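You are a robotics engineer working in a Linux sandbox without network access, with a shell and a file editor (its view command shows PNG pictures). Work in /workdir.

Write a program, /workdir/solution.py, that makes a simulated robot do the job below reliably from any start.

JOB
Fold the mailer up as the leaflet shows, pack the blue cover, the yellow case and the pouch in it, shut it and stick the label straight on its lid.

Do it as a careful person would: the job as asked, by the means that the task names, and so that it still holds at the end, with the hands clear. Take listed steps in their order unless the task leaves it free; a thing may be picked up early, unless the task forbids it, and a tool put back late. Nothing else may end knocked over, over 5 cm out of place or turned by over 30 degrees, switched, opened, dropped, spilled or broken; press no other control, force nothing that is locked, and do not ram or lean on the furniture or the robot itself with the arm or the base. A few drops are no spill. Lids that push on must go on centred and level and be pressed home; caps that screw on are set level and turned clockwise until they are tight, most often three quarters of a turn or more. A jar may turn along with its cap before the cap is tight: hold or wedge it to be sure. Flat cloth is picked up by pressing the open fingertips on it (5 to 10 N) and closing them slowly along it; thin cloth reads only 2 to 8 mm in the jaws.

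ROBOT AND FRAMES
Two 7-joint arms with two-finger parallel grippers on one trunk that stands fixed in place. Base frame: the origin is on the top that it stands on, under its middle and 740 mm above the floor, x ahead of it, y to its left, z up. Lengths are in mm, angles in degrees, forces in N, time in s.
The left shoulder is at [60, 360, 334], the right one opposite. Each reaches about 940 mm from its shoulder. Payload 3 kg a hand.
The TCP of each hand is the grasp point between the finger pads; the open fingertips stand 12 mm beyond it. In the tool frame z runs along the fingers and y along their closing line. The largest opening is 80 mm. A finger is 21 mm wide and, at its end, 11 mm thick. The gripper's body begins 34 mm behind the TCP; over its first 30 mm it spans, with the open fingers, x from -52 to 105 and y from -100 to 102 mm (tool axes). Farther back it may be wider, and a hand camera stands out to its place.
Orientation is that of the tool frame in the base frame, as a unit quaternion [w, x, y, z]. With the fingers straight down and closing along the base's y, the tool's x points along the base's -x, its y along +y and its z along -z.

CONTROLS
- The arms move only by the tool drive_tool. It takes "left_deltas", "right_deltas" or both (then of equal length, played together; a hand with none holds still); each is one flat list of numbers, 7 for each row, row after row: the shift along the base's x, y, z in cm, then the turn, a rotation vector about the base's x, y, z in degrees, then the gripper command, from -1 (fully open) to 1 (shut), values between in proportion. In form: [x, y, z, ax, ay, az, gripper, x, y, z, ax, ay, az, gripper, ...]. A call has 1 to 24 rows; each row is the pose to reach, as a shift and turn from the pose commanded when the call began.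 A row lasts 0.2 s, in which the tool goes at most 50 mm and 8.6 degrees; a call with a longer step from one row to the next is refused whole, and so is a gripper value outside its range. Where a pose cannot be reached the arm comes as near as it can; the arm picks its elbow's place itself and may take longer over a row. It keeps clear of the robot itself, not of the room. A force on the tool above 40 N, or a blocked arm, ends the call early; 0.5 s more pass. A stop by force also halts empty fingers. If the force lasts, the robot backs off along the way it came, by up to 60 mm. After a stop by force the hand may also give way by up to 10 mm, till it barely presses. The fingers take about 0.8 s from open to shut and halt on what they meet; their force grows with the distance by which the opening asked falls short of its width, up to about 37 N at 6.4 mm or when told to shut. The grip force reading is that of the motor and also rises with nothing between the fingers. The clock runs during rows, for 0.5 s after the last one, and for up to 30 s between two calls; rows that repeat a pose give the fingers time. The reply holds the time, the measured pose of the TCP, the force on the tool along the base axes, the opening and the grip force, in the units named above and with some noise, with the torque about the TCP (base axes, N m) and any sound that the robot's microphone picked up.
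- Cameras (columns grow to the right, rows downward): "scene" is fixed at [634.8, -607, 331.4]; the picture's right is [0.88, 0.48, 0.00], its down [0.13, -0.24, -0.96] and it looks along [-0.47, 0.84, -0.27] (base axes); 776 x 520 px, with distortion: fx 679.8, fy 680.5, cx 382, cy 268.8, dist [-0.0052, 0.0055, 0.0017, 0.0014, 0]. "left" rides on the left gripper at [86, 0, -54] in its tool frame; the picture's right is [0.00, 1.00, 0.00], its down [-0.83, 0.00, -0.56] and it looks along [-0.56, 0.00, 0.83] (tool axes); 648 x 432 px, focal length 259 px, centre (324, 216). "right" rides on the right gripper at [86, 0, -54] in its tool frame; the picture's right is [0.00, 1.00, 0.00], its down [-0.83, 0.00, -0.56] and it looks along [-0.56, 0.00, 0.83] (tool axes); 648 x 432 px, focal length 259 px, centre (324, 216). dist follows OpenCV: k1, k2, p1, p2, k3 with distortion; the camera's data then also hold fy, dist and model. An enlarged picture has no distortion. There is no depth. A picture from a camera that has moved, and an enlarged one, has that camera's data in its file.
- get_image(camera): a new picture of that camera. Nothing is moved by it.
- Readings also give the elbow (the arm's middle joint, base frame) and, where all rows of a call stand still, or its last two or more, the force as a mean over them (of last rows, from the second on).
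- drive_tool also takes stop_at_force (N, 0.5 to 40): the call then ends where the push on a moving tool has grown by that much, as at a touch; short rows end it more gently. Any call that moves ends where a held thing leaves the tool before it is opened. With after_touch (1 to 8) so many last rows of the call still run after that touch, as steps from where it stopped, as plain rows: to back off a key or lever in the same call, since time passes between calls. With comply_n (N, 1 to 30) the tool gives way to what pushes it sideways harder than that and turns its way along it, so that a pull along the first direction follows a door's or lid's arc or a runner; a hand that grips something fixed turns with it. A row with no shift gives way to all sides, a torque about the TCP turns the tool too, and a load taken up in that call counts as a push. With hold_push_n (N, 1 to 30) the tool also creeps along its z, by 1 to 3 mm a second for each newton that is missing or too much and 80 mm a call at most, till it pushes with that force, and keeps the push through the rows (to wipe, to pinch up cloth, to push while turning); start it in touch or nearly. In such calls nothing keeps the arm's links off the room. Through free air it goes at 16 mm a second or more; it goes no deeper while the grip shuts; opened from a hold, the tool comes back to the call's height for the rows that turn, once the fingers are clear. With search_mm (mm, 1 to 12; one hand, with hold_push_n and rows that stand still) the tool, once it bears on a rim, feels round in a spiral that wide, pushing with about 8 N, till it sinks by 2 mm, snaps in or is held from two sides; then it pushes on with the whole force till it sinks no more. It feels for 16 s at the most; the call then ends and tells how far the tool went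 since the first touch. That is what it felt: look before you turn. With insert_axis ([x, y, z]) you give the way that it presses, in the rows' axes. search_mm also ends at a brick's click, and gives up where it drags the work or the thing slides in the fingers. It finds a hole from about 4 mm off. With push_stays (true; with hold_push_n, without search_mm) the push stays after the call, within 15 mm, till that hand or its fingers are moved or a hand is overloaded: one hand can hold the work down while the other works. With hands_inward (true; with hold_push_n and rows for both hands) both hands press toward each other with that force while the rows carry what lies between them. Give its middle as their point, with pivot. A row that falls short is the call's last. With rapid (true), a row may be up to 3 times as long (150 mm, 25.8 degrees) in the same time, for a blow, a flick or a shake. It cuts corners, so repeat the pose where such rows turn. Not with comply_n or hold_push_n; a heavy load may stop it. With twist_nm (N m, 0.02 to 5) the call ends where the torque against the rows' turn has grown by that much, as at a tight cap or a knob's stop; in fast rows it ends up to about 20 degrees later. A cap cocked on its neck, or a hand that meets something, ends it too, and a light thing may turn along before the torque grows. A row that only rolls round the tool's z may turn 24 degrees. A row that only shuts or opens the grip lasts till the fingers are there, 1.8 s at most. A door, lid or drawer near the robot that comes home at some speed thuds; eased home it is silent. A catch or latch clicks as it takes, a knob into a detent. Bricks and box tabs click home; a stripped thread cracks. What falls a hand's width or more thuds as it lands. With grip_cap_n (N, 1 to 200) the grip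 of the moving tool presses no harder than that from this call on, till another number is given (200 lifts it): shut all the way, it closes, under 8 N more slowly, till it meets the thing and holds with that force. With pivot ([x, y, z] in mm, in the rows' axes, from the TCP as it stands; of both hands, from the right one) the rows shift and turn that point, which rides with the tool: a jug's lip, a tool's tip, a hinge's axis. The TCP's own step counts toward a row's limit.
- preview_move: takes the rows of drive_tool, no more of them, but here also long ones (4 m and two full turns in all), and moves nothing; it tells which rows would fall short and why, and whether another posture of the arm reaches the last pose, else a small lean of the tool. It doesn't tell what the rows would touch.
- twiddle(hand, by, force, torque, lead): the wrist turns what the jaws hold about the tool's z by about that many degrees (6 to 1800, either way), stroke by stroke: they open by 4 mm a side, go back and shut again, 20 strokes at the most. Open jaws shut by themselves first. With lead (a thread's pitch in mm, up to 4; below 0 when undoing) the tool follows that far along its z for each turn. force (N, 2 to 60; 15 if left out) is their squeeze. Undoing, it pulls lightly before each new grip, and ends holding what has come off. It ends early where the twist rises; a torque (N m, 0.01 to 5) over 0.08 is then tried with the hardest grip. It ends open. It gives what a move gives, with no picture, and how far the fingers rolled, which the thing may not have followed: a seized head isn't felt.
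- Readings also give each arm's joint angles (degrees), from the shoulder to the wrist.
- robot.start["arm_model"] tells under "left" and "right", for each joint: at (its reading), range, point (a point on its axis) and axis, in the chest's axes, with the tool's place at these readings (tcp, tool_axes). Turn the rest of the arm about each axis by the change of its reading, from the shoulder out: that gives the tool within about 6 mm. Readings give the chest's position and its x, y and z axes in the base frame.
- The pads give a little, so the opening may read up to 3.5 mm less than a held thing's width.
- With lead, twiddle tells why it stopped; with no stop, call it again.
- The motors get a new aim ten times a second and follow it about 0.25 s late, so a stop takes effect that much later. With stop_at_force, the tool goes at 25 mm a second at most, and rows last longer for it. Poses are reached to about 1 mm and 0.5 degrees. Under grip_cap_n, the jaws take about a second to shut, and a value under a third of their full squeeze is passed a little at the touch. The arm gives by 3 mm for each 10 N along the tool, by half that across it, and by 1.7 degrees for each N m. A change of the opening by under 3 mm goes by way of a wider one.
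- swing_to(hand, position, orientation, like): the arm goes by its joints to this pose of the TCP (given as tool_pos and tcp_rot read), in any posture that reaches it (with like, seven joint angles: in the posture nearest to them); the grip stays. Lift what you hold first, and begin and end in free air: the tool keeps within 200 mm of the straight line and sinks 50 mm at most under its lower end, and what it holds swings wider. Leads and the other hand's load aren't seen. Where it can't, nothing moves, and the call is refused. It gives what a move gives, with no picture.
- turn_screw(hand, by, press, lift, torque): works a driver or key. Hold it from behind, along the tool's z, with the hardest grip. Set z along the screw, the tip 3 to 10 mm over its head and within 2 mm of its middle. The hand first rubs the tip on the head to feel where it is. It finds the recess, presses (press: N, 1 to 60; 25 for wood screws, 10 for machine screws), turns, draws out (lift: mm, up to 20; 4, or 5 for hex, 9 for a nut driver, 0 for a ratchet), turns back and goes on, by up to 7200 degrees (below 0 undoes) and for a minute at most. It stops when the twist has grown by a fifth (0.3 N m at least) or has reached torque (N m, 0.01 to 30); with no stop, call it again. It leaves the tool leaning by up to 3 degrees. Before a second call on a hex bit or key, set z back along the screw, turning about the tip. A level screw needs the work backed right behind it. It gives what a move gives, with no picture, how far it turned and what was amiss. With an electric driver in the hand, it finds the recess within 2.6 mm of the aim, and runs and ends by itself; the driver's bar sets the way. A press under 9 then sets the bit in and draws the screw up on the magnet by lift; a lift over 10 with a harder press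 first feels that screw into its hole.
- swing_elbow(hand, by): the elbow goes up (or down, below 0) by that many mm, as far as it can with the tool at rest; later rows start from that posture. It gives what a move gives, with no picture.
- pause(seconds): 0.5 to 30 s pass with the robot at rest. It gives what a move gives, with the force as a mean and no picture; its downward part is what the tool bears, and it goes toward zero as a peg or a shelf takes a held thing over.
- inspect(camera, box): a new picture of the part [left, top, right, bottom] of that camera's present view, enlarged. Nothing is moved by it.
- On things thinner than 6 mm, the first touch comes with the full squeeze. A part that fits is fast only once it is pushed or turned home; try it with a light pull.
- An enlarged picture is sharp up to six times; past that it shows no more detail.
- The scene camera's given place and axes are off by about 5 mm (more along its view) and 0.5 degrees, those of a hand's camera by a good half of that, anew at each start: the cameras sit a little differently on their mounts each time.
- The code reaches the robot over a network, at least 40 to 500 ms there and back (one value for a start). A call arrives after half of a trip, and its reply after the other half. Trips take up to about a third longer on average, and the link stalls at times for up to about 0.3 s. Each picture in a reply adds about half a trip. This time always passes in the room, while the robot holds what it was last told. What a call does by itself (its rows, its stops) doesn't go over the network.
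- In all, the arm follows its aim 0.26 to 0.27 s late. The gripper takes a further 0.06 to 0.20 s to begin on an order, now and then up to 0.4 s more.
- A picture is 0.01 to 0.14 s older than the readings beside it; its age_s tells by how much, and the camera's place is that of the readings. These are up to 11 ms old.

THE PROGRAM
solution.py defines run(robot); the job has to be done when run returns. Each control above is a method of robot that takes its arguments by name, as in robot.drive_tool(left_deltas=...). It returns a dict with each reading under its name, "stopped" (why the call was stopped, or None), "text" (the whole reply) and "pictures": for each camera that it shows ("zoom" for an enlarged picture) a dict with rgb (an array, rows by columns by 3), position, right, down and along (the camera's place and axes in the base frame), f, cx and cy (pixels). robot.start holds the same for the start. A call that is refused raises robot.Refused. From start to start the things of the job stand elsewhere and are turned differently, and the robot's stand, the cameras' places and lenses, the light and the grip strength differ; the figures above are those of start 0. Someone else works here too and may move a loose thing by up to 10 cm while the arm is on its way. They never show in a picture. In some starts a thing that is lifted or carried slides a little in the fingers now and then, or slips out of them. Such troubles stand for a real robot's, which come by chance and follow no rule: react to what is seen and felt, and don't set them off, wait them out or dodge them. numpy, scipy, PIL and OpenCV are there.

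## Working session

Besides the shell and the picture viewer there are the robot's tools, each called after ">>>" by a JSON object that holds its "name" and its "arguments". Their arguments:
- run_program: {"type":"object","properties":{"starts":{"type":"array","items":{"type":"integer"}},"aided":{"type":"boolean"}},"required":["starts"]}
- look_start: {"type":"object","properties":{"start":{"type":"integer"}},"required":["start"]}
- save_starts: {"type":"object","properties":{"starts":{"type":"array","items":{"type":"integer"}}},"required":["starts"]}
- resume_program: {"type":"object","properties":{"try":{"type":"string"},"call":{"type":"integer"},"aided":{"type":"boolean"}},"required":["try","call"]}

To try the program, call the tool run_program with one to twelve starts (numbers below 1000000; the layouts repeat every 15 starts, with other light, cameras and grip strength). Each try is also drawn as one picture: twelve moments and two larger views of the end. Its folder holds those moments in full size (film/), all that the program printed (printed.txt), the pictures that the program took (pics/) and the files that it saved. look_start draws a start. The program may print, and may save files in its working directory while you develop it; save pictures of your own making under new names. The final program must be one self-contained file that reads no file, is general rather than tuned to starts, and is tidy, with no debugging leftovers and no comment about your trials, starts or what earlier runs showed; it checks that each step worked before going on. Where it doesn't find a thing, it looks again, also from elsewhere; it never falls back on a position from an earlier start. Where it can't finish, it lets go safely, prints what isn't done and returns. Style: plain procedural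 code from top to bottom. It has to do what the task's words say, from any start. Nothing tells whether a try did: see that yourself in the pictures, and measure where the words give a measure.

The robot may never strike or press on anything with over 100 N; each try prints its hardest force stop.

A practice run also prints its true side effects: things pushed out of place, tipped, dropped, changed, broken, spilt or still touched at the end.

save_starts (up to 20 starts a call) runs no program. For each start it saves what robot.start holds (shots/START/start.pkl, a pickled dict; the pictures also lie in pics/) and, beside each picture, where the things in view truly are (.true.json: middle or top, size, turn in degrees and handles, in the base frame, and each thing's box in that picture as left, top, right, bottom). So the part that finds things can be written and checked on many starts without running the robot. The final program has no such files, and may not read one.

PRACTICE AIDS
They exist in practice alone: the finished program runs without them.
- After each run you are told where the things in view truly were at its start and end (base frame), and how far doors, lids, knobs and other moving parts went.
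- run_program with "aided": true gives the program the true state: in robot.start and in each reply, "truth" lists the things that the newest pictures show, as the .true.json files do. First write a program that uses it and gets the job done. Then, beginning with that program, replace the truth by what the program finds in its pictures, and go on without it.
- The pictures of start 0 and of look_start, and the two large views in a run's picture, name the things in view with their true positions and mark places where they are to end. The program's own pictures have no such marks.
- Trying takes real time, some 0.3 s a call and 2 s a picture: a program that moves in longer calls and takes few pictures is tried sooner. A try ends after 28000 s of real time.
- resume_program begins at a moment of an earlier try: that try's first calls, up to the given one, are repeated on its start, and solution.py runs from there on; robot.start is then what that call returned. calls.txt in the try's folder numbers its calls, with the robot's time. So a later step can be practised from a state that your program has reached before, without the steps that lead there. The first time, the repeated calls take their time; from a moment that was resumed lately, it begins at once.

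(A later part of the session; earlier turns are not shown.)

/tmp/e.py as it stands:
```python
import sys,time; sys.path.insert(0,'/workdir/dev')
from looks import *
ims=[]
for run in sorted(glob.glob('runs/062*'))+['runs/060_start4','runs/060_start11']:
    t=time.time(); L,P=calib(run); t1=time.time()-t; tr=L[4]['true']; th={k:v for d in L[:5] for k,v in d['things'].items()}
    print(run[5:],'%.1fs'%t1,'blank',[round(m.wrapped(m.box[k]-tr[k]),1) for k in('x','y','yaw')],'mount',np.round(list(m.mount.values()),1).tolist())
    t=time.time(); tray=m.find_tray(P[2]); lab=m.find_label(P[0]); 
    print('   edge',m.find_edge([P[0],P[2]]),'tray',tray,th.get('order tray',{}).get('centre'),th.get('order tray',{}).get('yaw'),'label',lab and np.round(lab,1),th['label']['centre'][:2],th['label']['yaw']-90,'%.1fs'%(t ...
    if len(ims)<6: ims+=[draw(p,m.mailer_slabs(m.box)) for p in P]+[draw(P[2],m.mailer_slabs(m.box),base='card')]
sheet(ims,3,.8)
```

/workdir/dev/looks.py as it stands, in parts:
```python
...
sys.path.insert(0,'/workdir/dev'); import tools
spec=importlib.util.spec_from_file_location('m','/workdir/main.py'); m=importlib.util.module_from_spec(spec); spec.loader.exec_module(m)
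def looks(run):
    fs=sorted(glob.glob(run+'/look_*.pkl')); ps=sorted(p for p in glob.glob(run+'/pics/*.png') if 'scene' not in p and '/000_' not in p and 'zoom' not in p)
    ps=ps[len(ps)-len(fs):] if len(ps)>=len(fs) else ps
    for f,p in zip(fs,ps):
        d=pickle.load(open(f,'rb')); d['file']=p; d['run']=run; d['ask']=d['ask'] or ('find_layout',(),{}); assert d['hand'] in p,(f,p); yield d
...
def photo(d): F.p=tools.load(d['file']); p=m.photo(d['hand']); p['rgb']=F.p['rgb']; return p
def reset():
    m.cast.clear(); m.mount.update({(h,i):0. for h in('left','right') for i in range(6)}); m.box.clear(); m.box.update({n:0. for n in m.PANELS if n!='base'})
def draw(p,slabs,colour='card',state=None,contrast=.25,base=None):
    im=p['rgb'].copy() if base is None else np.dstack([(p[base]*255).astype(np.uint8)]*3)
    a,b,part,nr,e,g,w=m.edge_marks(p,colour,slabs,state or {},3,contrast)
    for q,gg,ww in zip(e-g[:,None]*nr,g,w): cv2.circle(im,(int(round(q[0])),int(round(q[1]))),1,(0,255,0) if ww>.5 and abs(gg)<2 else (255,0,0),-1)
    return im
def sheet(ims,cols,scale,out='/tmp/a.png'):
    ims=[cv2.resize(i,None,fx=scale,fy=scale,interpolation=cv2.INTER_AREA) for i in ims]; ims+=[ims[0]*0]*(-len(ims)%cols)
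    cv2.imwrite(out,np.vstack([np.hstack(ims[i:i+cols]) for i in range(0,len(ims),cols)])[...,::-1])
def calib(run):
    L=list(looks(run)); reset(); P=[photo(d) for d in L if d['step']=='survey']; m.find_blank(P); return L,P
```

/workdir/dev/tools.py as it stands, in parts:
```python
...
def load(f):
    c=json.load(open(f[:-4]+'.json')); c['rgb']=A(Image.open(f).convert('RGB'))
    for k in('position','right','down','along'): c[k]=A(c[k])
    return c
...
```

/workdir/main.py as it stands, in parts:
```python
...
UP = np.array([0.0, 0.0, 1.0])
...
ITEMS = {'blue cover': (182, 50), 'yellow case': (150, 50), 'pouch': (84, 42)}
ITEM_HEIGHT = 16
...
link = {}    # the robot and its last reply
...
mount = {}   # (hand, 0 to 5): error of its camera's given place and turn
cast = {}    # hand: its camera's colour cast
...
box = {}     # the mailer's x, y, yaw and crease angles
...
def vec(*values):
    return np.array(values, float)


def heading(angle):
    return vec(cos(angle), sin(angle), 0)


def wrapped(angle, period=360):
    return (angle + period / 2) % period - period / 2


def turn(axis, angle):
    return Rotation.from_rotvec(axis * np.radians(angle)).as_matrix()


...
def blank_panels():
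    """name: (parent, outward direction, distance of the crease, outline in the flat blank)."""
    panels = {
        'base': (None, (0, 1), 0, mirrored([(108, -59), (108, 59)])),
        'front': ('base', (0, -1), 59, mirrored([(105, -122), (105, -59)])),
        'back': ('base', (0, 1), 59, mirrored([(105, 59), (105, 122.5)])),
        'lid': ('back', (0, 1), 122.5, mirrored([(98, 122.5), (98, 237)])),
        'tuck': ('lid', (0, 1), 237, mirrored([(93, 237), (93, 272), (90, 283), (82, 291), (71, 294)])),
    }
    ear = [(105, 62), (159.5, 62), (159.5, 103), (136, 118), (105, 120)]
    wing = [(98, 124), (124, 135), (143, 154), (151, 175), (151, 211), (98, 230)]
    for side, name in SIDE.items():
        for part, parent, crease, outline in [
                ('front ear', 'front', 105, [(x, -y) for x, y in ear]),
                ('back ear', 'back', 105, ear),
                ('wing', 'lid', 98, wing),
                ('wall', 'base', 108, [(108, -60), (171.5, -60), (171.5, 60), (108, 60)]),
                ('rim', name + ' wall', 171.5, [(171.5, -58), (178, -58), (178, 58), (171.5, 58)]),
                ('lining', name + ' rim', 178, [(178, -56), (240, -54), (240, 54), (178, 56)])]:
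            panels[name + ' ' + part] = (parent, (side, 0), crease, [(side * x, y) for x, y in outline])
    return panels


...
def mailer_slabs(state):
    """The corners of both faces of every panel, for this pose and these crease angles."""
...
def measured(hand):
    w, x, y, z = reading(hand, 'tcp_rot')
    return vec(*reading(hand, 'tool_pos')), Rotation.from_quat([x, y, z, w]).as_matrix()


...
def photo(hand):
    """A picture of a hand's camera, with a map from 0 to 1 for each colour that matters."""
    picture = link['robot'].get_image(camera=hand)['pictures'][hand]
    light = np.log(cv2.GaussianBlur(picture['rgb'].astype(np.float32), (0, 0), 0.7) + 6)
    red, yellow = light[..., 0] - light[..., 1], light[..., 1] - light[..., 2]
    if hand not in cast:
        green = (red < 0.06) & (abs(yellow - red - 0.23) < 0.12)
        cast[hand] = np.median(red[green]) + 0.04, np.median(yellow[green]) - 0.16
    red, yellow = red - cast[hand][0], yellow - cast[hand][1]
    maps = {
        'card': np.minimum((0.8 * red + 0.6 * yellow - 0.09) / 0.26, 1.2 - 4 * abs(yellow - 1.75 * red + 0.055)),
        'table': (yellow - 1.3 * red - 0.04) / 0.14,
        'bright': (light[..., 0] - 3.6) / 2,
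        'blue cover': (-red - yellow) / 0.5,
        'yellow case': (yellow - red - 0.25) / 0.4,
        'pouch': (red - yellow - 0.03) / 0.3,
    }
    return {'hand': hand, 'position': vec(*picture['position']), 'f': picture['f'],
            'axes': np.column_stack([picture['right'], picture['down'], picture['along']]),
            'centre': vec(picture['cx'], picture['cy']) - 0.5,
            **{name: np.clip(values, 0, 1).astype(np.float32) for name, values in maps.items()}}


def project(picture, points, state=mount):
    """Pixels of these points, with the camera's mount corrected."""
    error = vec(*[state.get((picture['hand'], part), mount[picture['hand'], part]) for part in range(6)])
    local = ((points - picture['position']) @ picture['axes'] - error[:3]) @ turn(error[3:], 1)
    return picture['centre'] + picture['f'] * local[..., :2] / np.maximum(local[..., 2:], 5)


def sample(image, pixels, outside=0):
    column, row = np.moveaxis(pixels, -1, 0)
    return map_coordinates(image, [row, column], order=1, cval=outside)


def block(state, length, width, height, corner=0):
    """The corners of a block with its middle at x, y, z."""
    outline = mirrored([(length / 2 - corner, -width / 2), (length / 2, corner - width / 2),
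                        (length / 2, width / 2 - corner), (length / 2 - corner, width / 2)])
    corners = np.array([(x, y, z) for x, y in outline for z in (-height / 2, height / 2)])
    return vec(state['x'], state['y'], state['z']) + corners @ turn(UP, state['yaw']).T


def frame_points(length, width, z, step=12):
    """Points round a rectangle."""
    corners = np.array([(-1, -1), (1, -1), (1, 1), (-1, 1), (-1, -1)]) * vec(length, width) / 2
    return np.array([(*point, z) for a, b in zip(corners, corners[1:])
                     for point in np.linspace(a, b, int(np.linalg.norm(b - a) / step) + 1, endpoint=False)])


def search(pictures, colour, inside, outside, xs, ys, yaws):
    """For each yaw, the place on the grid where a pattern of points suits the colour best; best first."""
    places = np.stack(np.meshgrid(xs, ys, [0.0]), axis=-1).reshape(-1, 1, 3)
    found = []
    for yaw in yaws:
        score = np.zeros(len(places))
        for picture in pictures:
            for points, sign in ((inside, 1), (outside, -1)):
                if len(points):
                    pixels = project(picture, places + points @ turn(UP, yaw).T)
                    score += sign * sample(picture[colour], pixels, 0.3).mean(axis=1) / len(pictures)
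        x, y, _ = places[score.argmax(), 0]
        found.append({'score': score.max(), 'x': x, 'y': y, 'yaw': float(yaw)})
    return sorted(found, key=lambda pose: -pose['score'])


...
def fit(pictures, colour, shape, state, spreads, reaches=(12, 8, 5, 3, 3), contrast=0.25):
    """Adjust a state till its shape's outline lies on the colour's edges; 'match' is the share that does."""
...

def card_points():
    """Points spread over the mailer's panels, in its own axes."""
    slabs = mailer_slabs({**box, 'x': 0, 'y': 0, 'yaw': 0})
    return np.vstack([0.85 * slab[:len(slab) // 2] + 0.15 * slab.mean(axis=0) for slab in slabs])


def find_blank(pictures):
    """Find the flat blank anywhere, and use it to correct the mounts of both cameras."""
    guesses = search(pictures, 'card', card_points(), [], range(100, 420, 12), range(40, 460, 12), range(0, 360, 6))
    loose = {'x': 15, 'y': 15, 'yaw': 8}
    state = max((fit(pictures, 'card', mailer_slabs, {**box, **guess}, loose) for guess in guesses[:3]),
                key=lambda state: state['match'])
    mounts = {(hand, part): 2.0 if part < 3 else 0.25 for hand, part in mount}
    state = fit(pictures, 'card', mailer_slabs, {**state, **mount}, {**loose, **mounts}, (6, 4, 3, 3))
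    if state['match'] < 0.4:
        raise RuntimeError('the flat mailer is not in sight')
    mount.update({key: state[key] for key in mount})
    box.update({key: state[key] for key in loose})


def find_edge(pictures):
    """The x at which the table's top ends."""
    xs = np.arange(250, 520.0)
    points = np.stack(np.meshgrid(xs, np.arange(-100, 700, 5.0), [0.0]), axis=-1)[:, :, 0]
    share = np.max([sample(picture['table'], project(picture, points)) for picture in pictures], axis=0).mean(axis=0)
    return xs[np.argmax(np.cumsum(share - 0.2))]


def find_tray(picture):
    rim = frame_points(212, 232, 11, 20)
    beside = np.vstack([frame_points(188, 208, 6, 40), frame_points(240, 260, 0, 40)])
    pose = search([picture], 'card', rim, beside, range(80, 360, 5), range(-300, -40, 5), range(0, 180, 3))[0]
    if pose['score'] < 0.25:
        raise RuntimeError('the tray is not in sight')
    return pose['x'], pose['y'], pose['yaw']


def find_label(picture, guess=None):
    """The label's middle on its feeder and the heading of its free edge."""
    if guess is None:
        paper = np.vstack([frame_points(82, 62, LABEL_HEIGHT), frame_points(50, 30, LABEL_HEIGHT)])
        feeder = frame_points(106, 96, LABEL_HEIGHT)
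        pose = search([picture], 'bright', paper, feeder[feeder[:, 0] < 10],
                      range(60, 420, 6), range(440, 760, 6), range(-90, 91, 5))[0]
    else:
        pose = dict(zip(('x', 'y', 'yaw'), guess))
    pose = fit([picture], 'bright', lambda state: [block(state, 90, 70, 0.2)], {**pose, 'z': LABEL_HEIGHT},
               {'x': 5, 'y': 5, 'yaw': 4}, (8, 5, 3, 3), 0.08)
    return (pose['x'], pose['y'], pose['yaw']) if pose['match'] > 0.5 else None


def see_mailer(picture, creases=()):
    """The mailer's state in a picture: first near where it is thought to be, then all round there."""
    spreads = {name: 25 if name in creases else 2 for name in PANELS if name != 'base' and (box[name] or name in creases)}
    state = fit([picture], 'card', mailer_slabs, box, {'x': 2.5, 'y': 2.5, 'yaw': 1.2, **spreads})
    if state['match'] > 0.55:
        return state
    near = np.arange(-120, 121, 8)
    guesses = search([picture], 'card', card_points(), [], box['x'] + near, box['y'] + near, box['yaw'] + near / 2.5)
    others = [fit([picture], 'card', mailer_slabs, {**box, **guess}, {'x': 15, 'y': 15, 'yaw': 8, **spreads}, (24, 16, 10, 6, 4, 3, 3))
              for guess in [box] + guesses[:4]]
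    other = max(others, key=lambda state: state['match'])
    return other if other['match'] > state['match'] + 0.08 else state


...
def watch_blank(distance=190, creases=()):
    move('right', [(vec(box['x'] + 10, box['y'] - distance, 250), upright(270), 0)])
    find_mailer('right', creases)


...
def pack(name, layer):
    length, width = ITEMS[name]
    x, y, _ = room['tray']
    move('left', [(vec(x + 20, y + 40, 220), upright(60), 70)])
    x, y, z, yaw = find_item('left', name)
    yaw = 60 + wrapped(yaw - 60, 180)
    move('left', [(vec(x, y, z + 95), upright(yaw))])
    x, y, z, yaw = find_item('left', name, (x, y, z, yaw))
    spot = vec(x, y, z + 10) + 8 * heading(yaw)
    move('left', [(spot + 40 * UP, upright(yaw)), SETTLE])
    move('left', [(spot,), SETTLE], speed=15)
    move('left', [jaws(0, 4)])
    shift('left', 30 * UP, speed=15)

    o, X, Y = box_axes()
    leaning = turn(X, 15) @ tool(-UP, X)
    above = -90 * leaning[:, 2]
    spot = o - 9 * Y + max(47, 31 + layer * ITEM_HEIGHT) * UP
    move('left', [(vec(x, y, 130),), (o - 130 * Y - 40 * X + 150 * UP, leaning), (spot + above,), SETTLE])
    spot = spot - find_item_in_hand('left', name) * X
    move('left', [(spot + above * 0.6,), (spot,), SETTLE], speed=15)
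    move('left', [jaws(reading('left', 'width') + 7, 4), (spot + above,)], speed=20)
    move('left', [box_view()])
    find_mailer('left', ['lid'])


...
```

View /tmp/a.png

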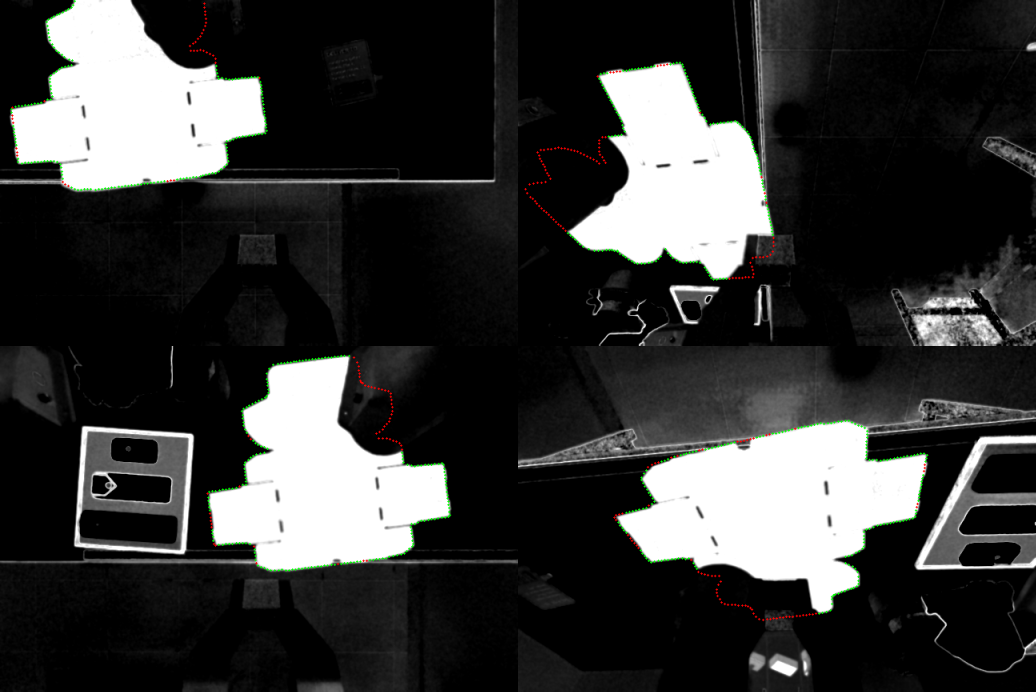

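```bash
cd /workdir && python3 - <<'E'
s=open('/workdir/main.py').read()
s=s.replace("(240, -54), (240, 54)","(238, -54), (238, 54)")
s=s.replace('''def search(pictures, colour, inside, outside, xs, ys, yaws):
    """For each yaw, the place on the grid where a pattern of points suits the colour best; best first."""''','''def search(pictures, pattern, xs, ys, yaws):
    """For each yaw, the best place on a grid for a pattern of (points, colour, weight); best first."""''')
s=s.replace('''            for points, sign in ((inside, 1), (outside, -1)):
                if len(points):
                    pixels = project(picture, places + points @ turn(UP, yaw).T)
                    score += sign * sample(picture[colour], pixels, 0.3).mean(axis=1) / len(pictures)
''','''            for points, colour, weight in pattern:
                pixels = project(picture, places + points @ turn(UP, yaw).T)
                score += weight * sample(picture[colour], pixels, 0.2).mean(axis=1) / len(pictures)
''')
s=s.replace('''def card_points():
    """Points spread over the mailer's panels, in its own axes."""
    slabs = mailer_slabs({**box, 'x': 0, 'y': 0, 'yaw': 0})
    return np.vstack([0.85 * slab[:len(slab) // 2] + 0.15 * slab.mean(axis=0) for slab in slabs])
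''','''def card_pattern():
    """Points spread over the mailer's panels, in its own axes: on card, and never on the bare table."""
    slabs = mailer_slabs({**box, 'x': 0, 'y': 0, 'yaw': 0})
    points = np.vstack([0.85 * slab[:len(slab) // 2] + 0.15 * slab.mean(axis=0) for slab in slabs])
    return [(points, 'card', 1), (points, 'table', -2)]
''')
s=s.replace("search(pictures, 'card', card_points(), [], range(100, 420, 12), range(40, 460, 12), range(0, 360, 6))","search(pictures[0:3:2], card_pattern(), range(100, 420, 12), range(40, 460, 12), range(0, 360, 6))")
s=s.replace("search([picture], 'card', card_points(), [], box","search([picture], card_pattern(), box")
s=s.replace("search([picture], 'card', rim, beside, range","search([picture], [(rim, 'card', 1), (beside, 'card', -1)], range")
s=s.replace("search([picture], 'bright', paper, feeder[feeder[:, 0] < 10],","search([picture], [(paper, 'bright', 1), (feeder[feeder[:, 0] < 10], 'bright', -1)],")
open('/workdir/main.py','w').write(s)
E
sed -i 's/if len(ims)<6.*/ims.append(draw(P[0],[m.block(dict(x=lab[0],y=lab[1],yaw=lab[2],z=75),90,70,.2)],"bright",contrast=.08,base="bright")[:220,300:] if lab else P[0]["rgb"][:220,300:])/; s/sheet(ims,3,.8)/sheet(ims,4,1)/' /tmp/e.py; python3 /tmp/e.py | sed 's/np.float64//g'
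```

```text
Traceback (most recent call last):
  File "/tmp/e.py", line 5, in <module>
    t=time.time(); L,P=calib(run); t1=time.time()-t; tr=L[4]['true']; th={k:v for d in L[:5] for k,v in d['things'].items()}
                       ~~~~~^^^^^
  File "/workdir/dev/looks.py", line 25, in calib
    L=list(looks(run)); reset(); P=[photo(d) for d in L if d['step']=='survey']; m.find_blank(P); return L,P
                                                                                 ~~~~~~~~~~~~^^^
  File "/workdir/main.py", line 437, in find_blank
    raise RuntimeError('the flat mailer is not in sight')
RuntimeError: the flat mailer is not in sight
```

```bash
cd /workdir && cat > /tmp/f.py <<'E'
import sys,time; sys.path.insert(0,'/workdir/dev')
from looks import *
L=list(looks('runs/062_start0')); reset(); P=[photo(d) for d in L if d['step']=='survey']
g=m.search(P[0:3:2],m.card_pattern(),range(100,420,12),range(40,460,12),range(0,360,6)); print([[round(float(v),2) for v in q.values()] for q in g[:6]])
print(m.search(P[0:3:2],m.card_pattern(),[231],[250],[97]))
for q in g[:3]:
  s=m.fit(P,'card',m.mailer_slabs,{**m.box,**q},{'x':15,'y':15,'yaw':8}); print([round(float(s[k]),2) for k in('x','y','yaw','match')])
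E
python3 /tmp/f.py
```

```text
[[0.46, 172.0, 184.0, 330.0], [0.43, 364.0, 232.0, 72.0], [0.43, 340.0, 196.0, 6.0], [0.42, 364.0, 208.0, 78.0], [0.42, 376.0, 280.0, 114.0], [0.42, 316.0, 304.0, 180.0]]
[{'score': np.float64(0.5891553312540054), 'x': np.float64(231.0), 'y': np.float64(250.0), 'yaw': 97.0}]
[178.01, 168.66, 331.35, 0.06]
[371.12, 234.49, 74.05, 0.03]
[313.79, 209.18, 10.57, 0.08]
```

```bash
cd /workdir && sed -i 's/0.85 \* slab\[:len(slab) \/\/ 2\] + 0.15 \* slab.mean/0.6 * slab[:len(slab) \/\/ 2] + 0.4 * slab.mean/; s/range(100, 420, 12), range(40, 460, 12), range(0, 360, 6))/range(100, 420, 8), range(40, 460, 8), range(20, 161, 4))/' main.py && python3 /tmp/e.py | sed 's/np.float64//g'
```

```text
062_start0 7.0s blank [(0.3), (0.1), (-0.0)] mount [0.6, 0.1, 0.1, -0.1, 0.0, 0.2, -1.4, -0.9, -1.0, -0.1, -0.1, 0.1]
   edge 347.0 tray ((200.0), (-145.0), 87.0) [203.0, -143.0, 6.0] -94.0 label [175.4 623.8  11.5] [174.0, 623.0] 13.0 5.0s
062_start12 6.7s blank [(0.4), (0.6), (-0.4)] mount [-2.9, 1.1, 0.1, -0.2, -0.2, 0.3, -0.9, -1.4, 6.3, -0.0, -0.1, 0.2]
   edge 347.0 tray ((170.0), (-150.0), 0.0) [168.0, -148.0, 6.0] -1.0 label [222.  618.3 -23.5] [222.0, 616.0] -22.0 4.5s
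062_start14 6.8s blank [(0.8), (0.7), (-0.0)] mount [1.3, -0.7, -4.5, -0.1, -0.0, 0.1, -1.7, -1.5, 5.1, 0.0, -0.2, 0.2]
   edge 347.0 tray ((175.0), (-130.0), 0.0) [176.0, -129.0, 6.0] -1.0 label [183.9 612.2 -23.4] [182.0, 613.0] -22.0 7.0s
062_start2 7.1s blank [(0.2), (0.4), (0.1)] mount [-1.4, -0.8, -0.8, 0.2, -0.2, -0.1, 1.9, -1.0, -2.6, 0.1, 0.3, 0.3]
   edge 396.0 tray ((250.0), (-180.0), 90.0) None None label [287.2 632.8  32.7] [286.0, 633.0] 33.0 5.5s
062_start5 8.0s blank [(0.2), (0.4), (0.1)] mount [-0.8, 2.6, -0.1, -0.1, -0.2, 0.1, -0.5, 2.6, 0.6, -0.3, 0.2, 0.0]
   edge 346.0 tray ((180.0), (-165.0), 90.0) [179.0, -163.0, 6.0] 90.0 label [231.3 586.  -29.8] [231.0, 586.0] -30.0 4.5s
062_start8 8.1s blank [(-0.2), (-0.1), (-0.2)] mount [1.2, 2.1, 2.1, -0.1, -0.1, -0.0, 0.0, -0.1, 1.7, -0.2, 0.1, -0.3]
   edge 346.0 tray ((190.0), (-135.0), 96.0) [187.0, -135.0, 6.0] 95.0 label [145.6 624.8 -26.3] [148.0, 624.0] -27.0 6.3s
060_start4 9.3s blank [(-0.4), (-0.9), (-0.1)] mount [-2.5, 1.5, 2.7, -0.2, -0.0, 0.0, 0.1, -0.7, 0.9, 0.3, 0.3, -0.3]
   edge 395.0 tray ((240.0), (-180.0), 87.0) [242.0, -182.0, 6.0] -93.0 label [246.2 559.9  15.2] [248.0, 559.0] 15.0 6.3s
060_start11 8.3s blank [(0.1), (-0.5), (0.3)] mount [1.4, 0.4, 2.2, 0.1, 0.3, -0.0, -2.0, 2.1, 1.2, -0.1, -0.1, 0.1]
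   edge 346.0 tray ((210.0), (-120.0), 90.0) [207.0, -122.0, 6.0] 88.0 label [232.5 600.7  10.4] [233.0, 601.0] 11.0 6.8s
```

```bash
cd /workdir && sed -i 's/    return xs\[np.argmax(np.cumsum(share - 0.2))\]/    return xs[np.argmax(np.cumsum(share - 0.2))] + 3/; s/"""The x at which the table.s top ends."""/"""The x at which the table ends, with the thin wooden rim round its top."""/' main.py && sed -i "s/mounts = {(hand, part): 2.0 if part < 3 else 0.25 for hand, part in mount}/mounts = {(hand, part): (2, 2, 3.5, 0.25, 0.25, 0.25)[part] for hand, part in mount}/" main.py && cat >> dev/looks.py <<'E'
def cached(run):
    f=run+'/calib.pkl'
    if not os.path.exists(f): calib(run); pickle.dump((dict(m.mount),dict(m.cast)),open(f,'wb'))
    reset(); a,b=pickle.load(open(f,'rb')); m.mount.update(a); m.cast.update(b); return list(looks(run))
def short(n): return ''.join(w[0] for w in n.split())+('g' if 'wing' in n else '')
E
cat > /tmp/e.py <<'E'
import sys,time; sys.path.insert(0,'/workdir/dev')
from looks import *
rows={}; ims=[]; show=sys.argv[1:]
for run in [r for r in sorted(glob.glob('runs/062*')) if 'start2' not in r]:
    c={}
    for d in cached(run):
        if d['ask'][0]!='find_mailer' or 'x' not in d['true']: continue
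        k=d['step']; c[k]=c.get(k,0)+1; k+=str(c[k]); t=d['true']; cr=list(d['ask'][1][1]) if len(d['ask'][1])>1 else []
        if show and k not in show: continue
        m.box.clear(); m.box.update(d['box'])
        for s in('left','right'):
            if m.box[s+' lining']: m.box.update({s+' front ear':90,s+' back ear':90,s+' wall':90})
        p=photo(d); b=m.see_mailer(p,cr); X=m.heading(t['yaw']);Y=m.heading(t['yaw']+90); e=m.vec(b['x']-t['x'],b['y']-t['y'],0)
        s='%.2f %+.0f,%+.0f,%+.0f'%(b['match'],e@X,e@Y,m.wrapped(b['yaw']-t['yaw']))+''.join(' %s%+.0f'%(short(n),b[n]-t[n]) for n in cr if n in t and abs(b[n]-t[n])>1.9)
        rows.setdefault(k,[]).append(s.replace('+0','0').replace('-0','0')); ims.append(draw(p,m.mailer_slabs(b)))
for k,v in rows.items(): print(k,' | '.join(v))
if show: sheet(ims[:6],3,.8)
E
time python3 /tmp/e.py
```

```text
turn_blank1 0.71 0,+1,0 | 0.71 0,-1,-1 | 0.70 0,0,0 | 0.71 +1,+1,0 | 0.66 0,0,0
turn_blank2 0.70 +1,0,0 | 0.65 +1,-1,-1 | 0.70 +1,0,0 | 0.68 0,-1,-1 | 0.85 0,-1,0
turn_blank3 0.83 0,-1,0 | 0.81 0,-1,-1 | 0.84 -1,-1,0 | 0.84 -1,-1,-1
raise_back_wall1 0.92 0,-2,0 | 0.91 0,-1,0 | 0.89 0,-2,0 | 0.91 0,-1,-1 | 0.86 0,0,0
left_ears1 0.71 +1,0,0 | 0.70 +1,0,0 | 0.70 +1,-1,0 | 0.69 +2,+1,0 | 0.68 -1,0,0
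left_ears2 0.70 +4,+1,0 lfe-7 lbe+3 | 0.62 +3,+1,0 lfe-8 lbe+6 | 0.73 +2,+1,0 lfe-5 lbe+4 | 0.74 +3,+1,0 lfe-7 lbe+6 | 0.66 +1,0,0 lfe-8
left_wall1 0.53 0,0,-1 l+5 | 0.68 +1,-1,-1 | 0.60 +1,-1,0 | 0.67 +1,-1,0 | 0.55 0,+1,0 l+2
right_ears1 0.74 +1,-1,0 | 0.70 +1,-1,0 | 0.66 0,-1,0 | 0.73 -1,-1,0 | 0.71 -1,+1,0
right_ears2 0.73 -1,0,0 rfe-8 rbe+3 | 0.72 0,-1,0 rfe-3 rbe+10 | 0.57 -5,0,0 | 0.76 0,-1,0 rbe+10 | 0.57 -4,0,0 rfe-8
right_wall1 0.81 +1,-1,0 | 0.83 0,0,0 | 0.79 0,0,0 | 0.81 +1,+1,0 | 0.79 +1,0,0
right_wing1 0.85 +1,-1,0 | 0.87 +1,-1,0 | 0.84 +1,-2,0 | 0.80 0,-1,0 | 0.74 -1,0,0
right_wing2 0.85 +2,0,0 rwg+12 | 0.87 +2,-1,0 rwg+16 | 0.81 +1,-1,0 rwg+14 | 0.86 0,0,0 rwg+14 | 0.79 0,0,0 rwg+14
left_wing1 0.72 +1,0,0 | 0.76 +1,0,0 | 0.74 +1,-1,0 | 0.72 +1,0,0 | 0.76 0,-1,0
left_wing2 0.74 +1,+1,0 lwg+17 | 0.81 +1,-1,0 lwg+20 | 0.77 +2,-1,+1 lwg+17 | 0.82 +3,+1,-1 lwg+20 | 0.80 -1,-1,0 lwg+11
to_packing_place1 0.74 +1,+1,0 | 0.85 +1,0,0 | 0.81 0,0,0 | 0.87 0,0,0 | 0.73 -1,+1,0
pack_blue1 0.72 0,0,0 l-2 | 0.73 +1,+1,0 | 0.77 +1,0,0 | 0.79 0,-1,0 l-3 | 0.67 -2,0,+1
pack_yellow1 0.70 0,0,+1 l-3 | 0.80 +1,+1,0 | 0.75 0,-1,0 | 0.85 0,-1,0 l-3 | 0.63 -2,0,0
pack_pouch1 0.68 0,0,0 | 0.66 -2,-1,0
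crease_tuck1 0.95 0,0,0 t+3 | 0.96 +1,0,0
crease_tuck2 0.92 0,-2,0 l+4 | 0.89 +1,-5,+1 l+4
shut_lid1 0.88 -1,-1,0 l-16 | 0.97 +1,-1,0 l-6
lay_label1 0.93 -1,-1,0 | 0.86 0,0,0
lay_label2 0.82 +1,-4,-1 | 0.82 -1,-4,0
press_label1 0.89 0,-2,-1 l-6 | 0.85 -1,-3,+1 l-6
real	1m17.938s
user	1m14.706s
sys	0m3.284s
```

```bash
cd /workdir && sed -i 's/if show: sheet(ims\[:6\],3,.8)/if show: sheet([i[:340,100:548] for i in ims[:8]],4,.9)/; s/for run in \[r for r in sorted(glob.glob(.runs\/062\*.)) if .start2. not in r\]:/for run in [r for r in sorted(glob.glob("runs\/"+os.environ.get("R","062*"))) if "start2" not in r]:/' /tmp/e.py && R=062_start8 python3 /tmp/e.py left_ears2 right_ears2 right_wing2 left_wing2 crease_tuck2 shut_lid1 lay_label2 left_wall1
```

```text
left_ears2 0.66 +1,0,0 lfe-8
left_wall1 0.55 0,+1,0 l+2
right_ears2 0.57 -4,0,0 rfe-8
right_wing2 0.79 0,0,0 rwg+14
left_wing2 0.80 -1,-1,0 lwg+11
crease_tuck2 0.89 +1,-5,+1 l+4
shut_lid1 0.97 +1,-1,0 l-6
lay_label2 0.82 -1,-4,0
```

View /tmp/a.png

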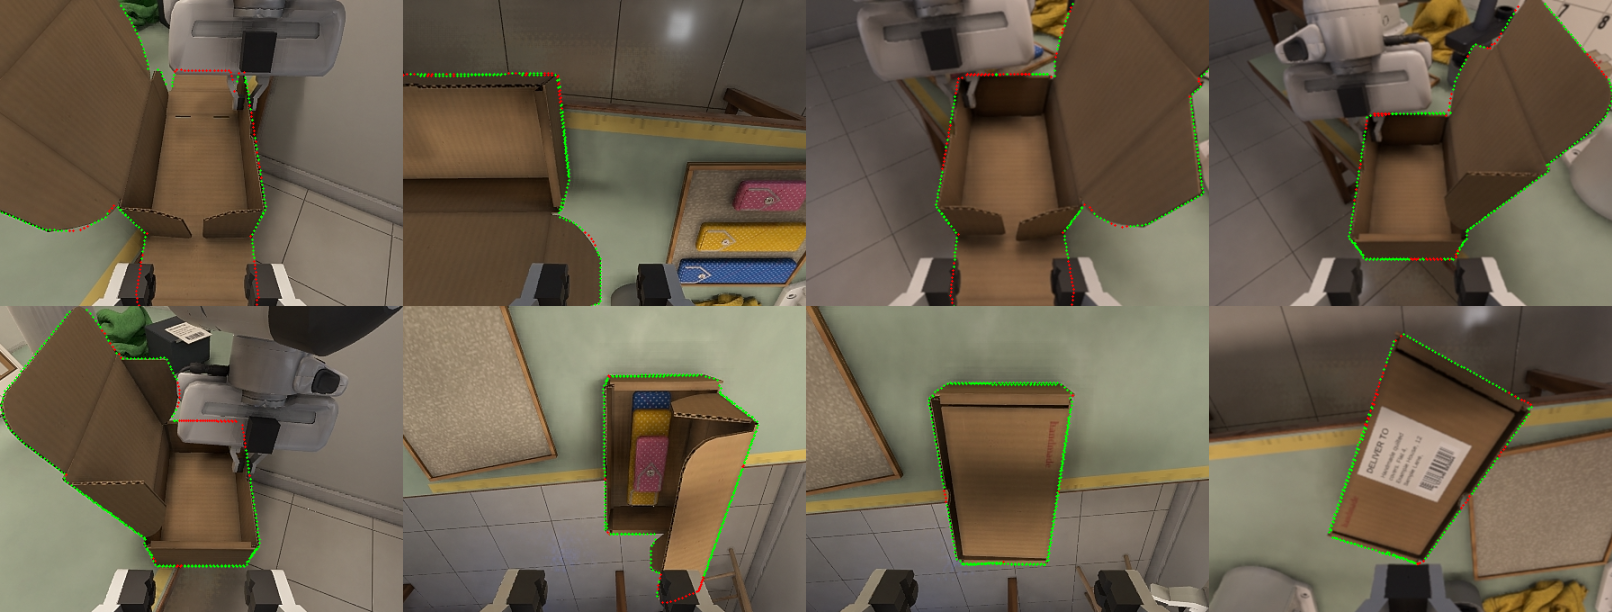

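```bash
cd /workdir && cat > /tmp/f.py <<'E'
import sys,time; sys.path.insert(0,'/workdir/dev')
from looks import *
xs=np.arange(-260,0,.5); ys=np.arange(-135,305,.5); G=np.stack(np.meshgrid(xs,ys),-1); acc=[]
for run in [r for r in sorted(glob.glob('runs/062*')) if 'start2' not in r]:
    L=cached(run); d=[d for d in L if d['step']=='turn_blank'][-1]; d2=L[2]
    for d in(d,d2,L[4]):
        m.box.update(d['true']); p=photo(d); b=m.fit([p],'card',m.mailer_slabs,m.box,{'x':3,'y':3,'yaw':2})
        P=m.vec(b['x'],b['y'],2)+G[...,:1]*m.heading(b['yaw'])+G[...,1:]*m.heading(b['yaw']+90)
        acc.append(m.sample(p['card'],m.project(p,P)))
A=np.median(acc,0); c=max(cv2.findContours((A>.5).astype(np.uint8),0,1)[0],key=len); c=cv2.approxPolyDP(c,1.5,True)[:,0]
print([(float(-xs[i]),float(ys[j])) for i,j in c])
E
python3 /tmp/f.py
```

```text
[(132.5, -118.5), (155.5, -106.5), (159.0, -103.0), (159.5, -69.0), (157.0, -63.0), (158.5, -60.5), (169.5, -60.0), (173.5, -56.5), (178.5, -55.5), (231.5, -54.5), (238.0, -52.5), (239.0, -43.5), (241.5, -38.5), (241.5, -23.5), (239.0, -18.0), (238.5, 3.0), (239.0, 18.5), (241.5, 22.0), (241.5, 39.0), (239.0, 44.5), (239.0, 50.0), (236.5, 53.0), (176.5, 55.5), (173.5, 56.5), (170.0, 60.0), (158.5, 61.0), (158.0, 64.0), (160.0, 68.5), (160.0, 100.0), (159.0, 103.5), (155.5, 106.5), (135.0, 117.5), (109.5, 119.5), (102.0, 124.0), (113.0, 129.0), (124.0, 136.5), (136.5, 150.0), (148.5, 168.0), (151.0, 173.5), (151.0, 209.5), (145.5, 213.5), (102.5, 228.5), (99.0, 231.0), (97.5, 236.0), (93.0, 239.5), (93.0, 270.5), (91.5, 278.5), (88.0, 285.0), (82.0, 290.5), (71.5, 294.0), (0.5, 294.0), (0.5, -111.0), (5.0, -112.5), (10.5, -119.5), (14.0, -122.0), (103.5, -122.0), (110.0, -119.5)]
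```

```bash
cd /workdir
python3 - <<'E'
s=open('/workdir/main.py').read()
s=s.replace("wing = [(98, 124), (124, 135), (143, 154), (151, 175), (151, 211), (98, 230)]","wing = [(98, 123), (113, 129), (124, 136.5), (136.5, 150), (151, 173), (151, 211), (98, 230)]")
s=s.replace("(238, -54), (238, 54)","(239, -54), (239, 54)").replace("[(171.5, -58), (178, -58), (178, 58), (171.5, 58)]","[(171.5, -57), (178, -56), (178, 56), (171.5, 57)]")
open('/workdir/main.py','w').write(s)
E
cat > /tmp/f.py <<'E'
import sys,time; sys.path.insert(0,'/workdir/dev')
from looks import *
for run in sorted(glob.glob('runs/062*'))+['runs/060_start4','runs/060_start11']:
    last={}
    for d in looks(run):
        for n,t in d['things'].items():
            c=np.array(t.get('centre',t.get('top',[0,0,0])))
            if n in last and np.linalg.norm(c-last[n])>4 and not n.startswith('mailer') and not(n.split()[0][:4] in d['step'] or n=='label' and 'label' in d['step']) and not(n in m.ITEMS and d['step'][:4] in('crea','shut','lay_')): print(run[5:],d['n'],d['step'],n,last[n],c)
            if n in m.ITEMS and n in last and d['ask'][0]=='find_item' and np.linalg.norm(c-last[n])>3: print('ITEM',run[5:],d['n'],n,last[n],c)
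            last[n]=c
print(d['things'].keys(), d['things']['pouch'] if 'pouch' in d['things'] else '')
E
python3 /tmp/f.py; grep -n "preview" dev/*.py | head -3; grep -il preview runs/*/calls.txt | head -3
```

```text
dict_keys(['yellow case', 'pouch', 'blue cover', 'mailer', 'mailer inside']) {'name': 'pouch', 'centre': [285.0, -124.0, 14.0], 'size': [84.0, 42.0, 16.0], 'yaw': 88.0, 'tilt': 0, 'foot_top_z': [6.0, 22.0]}
runs/003_start1/calls.txt
runs/012_start0/calls.txt
```

```bash
cd /workdir && grep -i -m2 -A2 preview runs/012_start0/calls.txt | cut -c1-400; ls runs/012_start0 runs/003_start1; grep -ih -m3 -E "row|reach" runs/012_start0/printed.txt runs/003_start1/printed.txt runs/012_start0/log.txt 2>/dev/null | cut -c1-420
cat > /tmp/f.py <<'E'
import sys,time; sys.path.insert(0,'/workdir/dev')
from looks import *
L=cached('runs/062_start8'); D=[d for d in L if d['step']=='pack_yellow']; ims=[]
for d in D[:2]+[d for d in L if d['step']=='pack_pouch'][-2:]:
    p=photo(d); ims.append(np.dstack([(p[k]*255).astype(np.uint8) for k in('pouch','yellow case','blue cover')]))
sheet(ims,4,.6)
E
python3 /tmp/f.py
```

```text
6 9.9 s preview_move
7 10.4 s preview_move
8 10.9 s preview_move
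9 11.3 s preview_move
runs/003_start1:
calls.txt
film
film.png
pics
printed.txt
solution.py

runs/012_start0:
calls.txt
film
film.png
log.txt
pics
pose0.pkl
pose1.pkl
printed.txt
solution.py
1.433131456375122 left hand would fall short: row 1 (row 1: the arm would meet the robot's body; short by 218.0 mm and 0.0 degrees; another posture of the arm reaches the last pose) ['stopped', 'text', 'left hand would fall short', 'truth', 'pictures']
300 200 v180 every row is in reach
300 200 v90 every row is in reach
300 200 t30x every row is in reach
```

View /tmp/a.png

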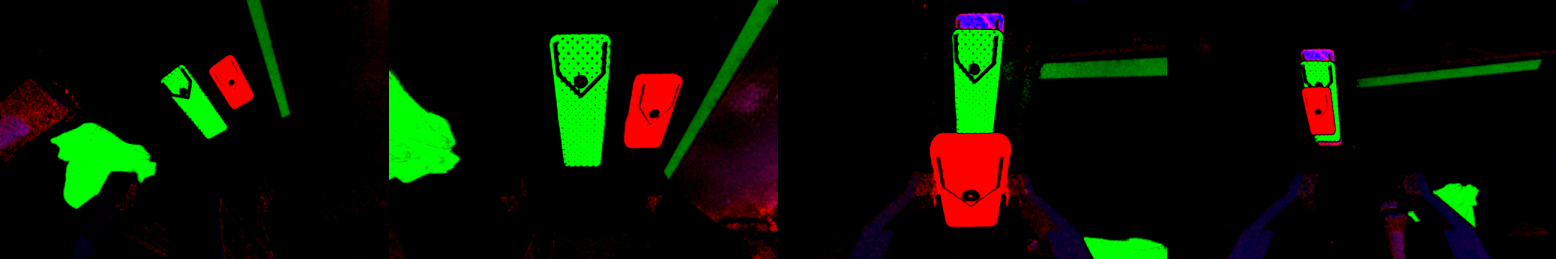

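```bash
cd /workdir && python3 - <<'E'
s=open('/workdir/main.py').read()
s=s.replace("""        'blue cover': (-red - yellow) / 0.5,""","""        'blue cover': (-red - yellow - 0.05) / 0.45,""")
s=s.replace("""        'pouch': (red - yellow - 0.03) / 0.3,
    }
""","""        'pouch': np.minimum((red - yellow - 0.03) / 0.3, (red - 0.1) / 0.15),
    }
    maps = {name: np.clip(values, 0, 1).astype(np.float32) for name, values in maps.items()}
    for name in ITEMS:
        maps[name] = cv2.morphologyEx(maps[name], cv2.MORPH_CLOSE, np.ones((7, 7)))
""")
s=s.replace("""vec(picture['cx'], picture['cy']) - 0.5,
            **{name: np.clip(values, 0, 1).astype(np.float32) for name, values in maps.items()}}""","""vec(picture['cx'], picture['cy']) - 0.5, **maps}""")
s=s.replace("""    return vec(state['x'], state['y'], state['z']) + corners @ turn(UP, state['yaw']).T
""","""    rotation = turn(UP, state['yaw']) @ turn(vec(0, 1, 0), state.get('tilt', 0))
    return vec(state['x'], state['y'], state['z']) + corners @ rotation.T
""")
s=s.replace('''def see_mailer(''','''def item_block(name, state):
    return block(state, *ITEMS[name], ITEM_HEIGHT - 3, 4)


def find_item(picture, name, x, y, z, within):
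    """An item's x, y, z and yaw, if it shows within this distance of a place."""
    length, width = ITEMS[name]
    pattern = [(frame_points(length - 18, width - 18, z + 4, 16), name, 1),
               (frame_points(length + 24, width + 24, z + 4, 16), name, -1)]
    near = np.arange(-within, within + 1, 6)
    guess = search([picture], pattern, x + near, y + near, range(0, 180, 6))[0]
    pose = fit([picture], name, lambda state: [item_block(name, state)], {**guess, 'z': z},
               {'x': 8, 'y': 8, 'z': 3, 'yaw': 6}, (16, 10, 6, 4, 3, 3))
    return pose if guess['score'] > 0.45 and pose['match'] > 0.4 else None


def find_item_in_hand(picture, name):
    """The pose of a held item in the tool's axes."""
    place, rotation = measured(picture['hand'])
    poses = [fit([picture], name, lambda state: [place + item_block(name, state) @ rotation.T],
                 {'x': x, 'y': 0, 'z': 10, 'yaw': 0, 'tilt': tilt}, {'x': 12, 'y': 0.7, 'z': 4, 'tilt': 6},
                 (50, 30, 20, 12, 8, 5, 4)) for x, tilt in ((-8, 0), (-30, 0), (15, 0), (-8, 15), (-8, -15))]
    pose = max(poses, key=lambda pose: pose['match'])
    return pose if pose['match'] > 0.3 else None


def see_mailer(''')
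open('/workdir/main.py','w').write(s)
E
cat > /tmp/f.py <<'E'
import sys,time; sys.path.insert(0,'/workdir/dev')
from looks import *
ims=[]
for run in [r for r in sorted(glob.glob('runs/062*')) if 'start2' not in r]+['runs/060_start4']:
    out={}
    for d in cached(run):
        if not d['step'].startswith('pack_'): continue
        name={'b':'blue cover','y':'yellow case','p':'pouch'}[d['step'][5]]; t=d['things'].get(name); p=photo(d)
        if t is None: continue
        c=np.array(t['centre']); m.link['reply']=d['reply']
        if d['ask'][0]=='find_item_in_hand':
            r=m.find_item_in_hand(p,name); pl,R=m.measured('left'); tr=(c-pl)@R
            s='H%.2f %+.1f,%+.1f t%+.0f'%(r['match'],r['x']-tr[0],r['z']-tr[2],r['tilt']) if r else 'H--'
            if r: ims.append(draw(p,[pl+m.item_block(name,r)@R.T],name))
        else:
            r=m.find_item(p,name,c[0]+17,c[1]-22,c[2],100)
            s='%.2f/%.2f %+.0f,%+.0f,%+.0f,%+.0f'%(r['score'],r['match'],r['x']-c[0],r['y']-c[1],r['z']-c[2],m.wrapped(r['yaw']-t['yaw'],180)) if r else '--'
        out.setdefault(name[:3],[]).append(s.replace('+0,','0,').replace('-0,','0,'))
    for k,v in out.items(): print(run[8:],k,' | '.join(v))
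sheet(ims[:4],4,.6)
E
time python3 /tmp/f.py
```

```text
_start0 blu 0.99/0.96 +1,-1,-3,+0 | 1.00/1.00 +1,0,-2,+0 | H0.90 +0.0,+3.5 t+0 | 1.00/0.83 -1,+1,-3,-1
_start0 yel 1.00/0.93 0,-1,-4,-0 | 1.00/0.97 +1,-1,-3,-0 | H0.65 -15.6,+3.9 t+1 | 1.00/0.93 -3,+2,-4,-1
_start0 pou 1.00/1.00 0,+1,0,-0 | 0.99/0.98 0,0,+1,-0 | H0.64 -2.0,+0.9 t-2 | 1.00/0.98 -1,+1,-2,+0
_start12 blu 1.00/0.99 +1,+1,-4,-0 | 1.00/0.95 +1,0,-4,-0 | H0.87 +1.3,+1.7 t-1 | 1.00/0.92 0,+1,-4,+0
_start12 yel 1.00/0.62 +1,-2,-3,-0 | 1.00/1.00 +2,0,-3,-0 | H0.72 -22.3,+4.2 t+3 | 1.00/0.82 0,+1,-3,+1
_start12 pou 1.00/0.95 +2,0,0,+0
_start14 blu 1.00/0.95 0,-1,-4,-1 | 1.00/0.93 0,0,-5,-0 | H0.84 -0.1,+3.3 t-1 | 1.00/0.87 -2,0,-4,+0
_start14 yel 0.98/0.57 0,-3,-3,-1 | 1.00/1.00 0,0,-4,-0 | H0.77 -1.5,+2.4 t+0 | 0.98/0.81 -2,0,-3,-0
_start14 pou 1.00/1.00 0,-1,0,+0 | 1.00/1.00 +1,0,0,-0
_start5 blu 1.00/0.82 -1,-1,-3,-0 | 1.00/0.99 +1,0,-3,-0 | H0.89 +1.0,+3.8 t-1 | 1.00/0.89 0,+1,-4,+1
_start5 yel 1.00/0.89 0,-1,-4,-0 | 1.00/1.00 +1,0,-4,-0 | H0.77 -0.6,+3.2 t-1 | 1.00/0.96 -2,+1,-4,+0
_start5 pou 1.00/1.00 +1,0,+1,-0 | 0.94/0.90 +1,+1,+2,+0
_start8 blu 1.00/0.61 -4,0,-3,+1 | 0.97/0.97 -1,+1,-4,+0 | H0.80 -0.7,+2.7 t-1 | 1.00/0.78 -1,+2,-4,-0
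_start8 yel 1.00/0.64 -2,-1,-3,+0 | 1.00/1.00 0,0,-4,+0 | H0.73 -1.3,+3.1 t-1 | 1.00/0.81 -3,+1,-4,+0
_start8 pou 1.00/0.96 -1,+1,0,-1 | 1.00/1.00 0,0,-1,+0 | H0.64 -3.1,+2.7 t+1 | 1.00/1.00 -1,+1,-2,+1
_start4 blu 0.99/0.99 -1,-1,-4,+0 | 0.99/0.94 0,0,-3,+0 | H0.89 -1.3,+3.2 t+1 | 0.98/0.73 -13,+2,-3,-1
_start4 yel 1.00/0.91 -1,-1,-4,+0 | 1.00/0.97 0,0,-2,+0 | H0.67 -2.9,+1.9 t-1 | 1.00/0.92 -4,+2,-4,+1
_start4 pou 1.00/0.94 -1,-1,-1,-0 | 0.98/0.98 0,+1,+1,+0 | H0.57 -3.4,+0.8 t-1 | 1.00/0.98 -3,+1,-2,+0
real	0m42.238s
user	0m41.030s
sys	0m0.930s
```

```bash
cd /workdir && cat > /tmp/g.py <<'E'
import sys,time; sys.path.insert(0,'/workdir/dev')
from looks import *
ims=[]
for run,step in [('062_start0','pack_yellow'),('062_start12','pack_yellow'),('062_start8','pack_pouch'),('062_start0','pack_blue')]:
    d=[d for d in cached('runs/'+run) if d['step']==step and d['ask'][0]=='find_item_in_hand'][0]
    name=d['ask'][1][1]; p=photo(d); m.link['reply']=d['reply']; pl,R=m.measured('left'); tr=(np.array(d['things'][name]['centre'])-pl)@R
    print(d['things'][name]['size'],tr.round(1))
    ims.append(draw(p,[pl+m.item_block(name,dict(x=tr[0],y=0,z=tr[2],yaw=0))@R.T],name,base=name if step=='pack_yellow' else None)[:,150:500])
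sheet(ims,4,1)
E
python3 /tmp/g.py
```

```text
[150.0, 50.0, 16.0] [-7.2  0.2  9.4]
[150.0, 50.0, 16.0] [-7.9  0.5 10. ]
[84.0, 42.0, 16.0] [-8.  -0.1 10.5]
[182.0, 50.0, 16.0] [-7.5  0.5 11.1]
```

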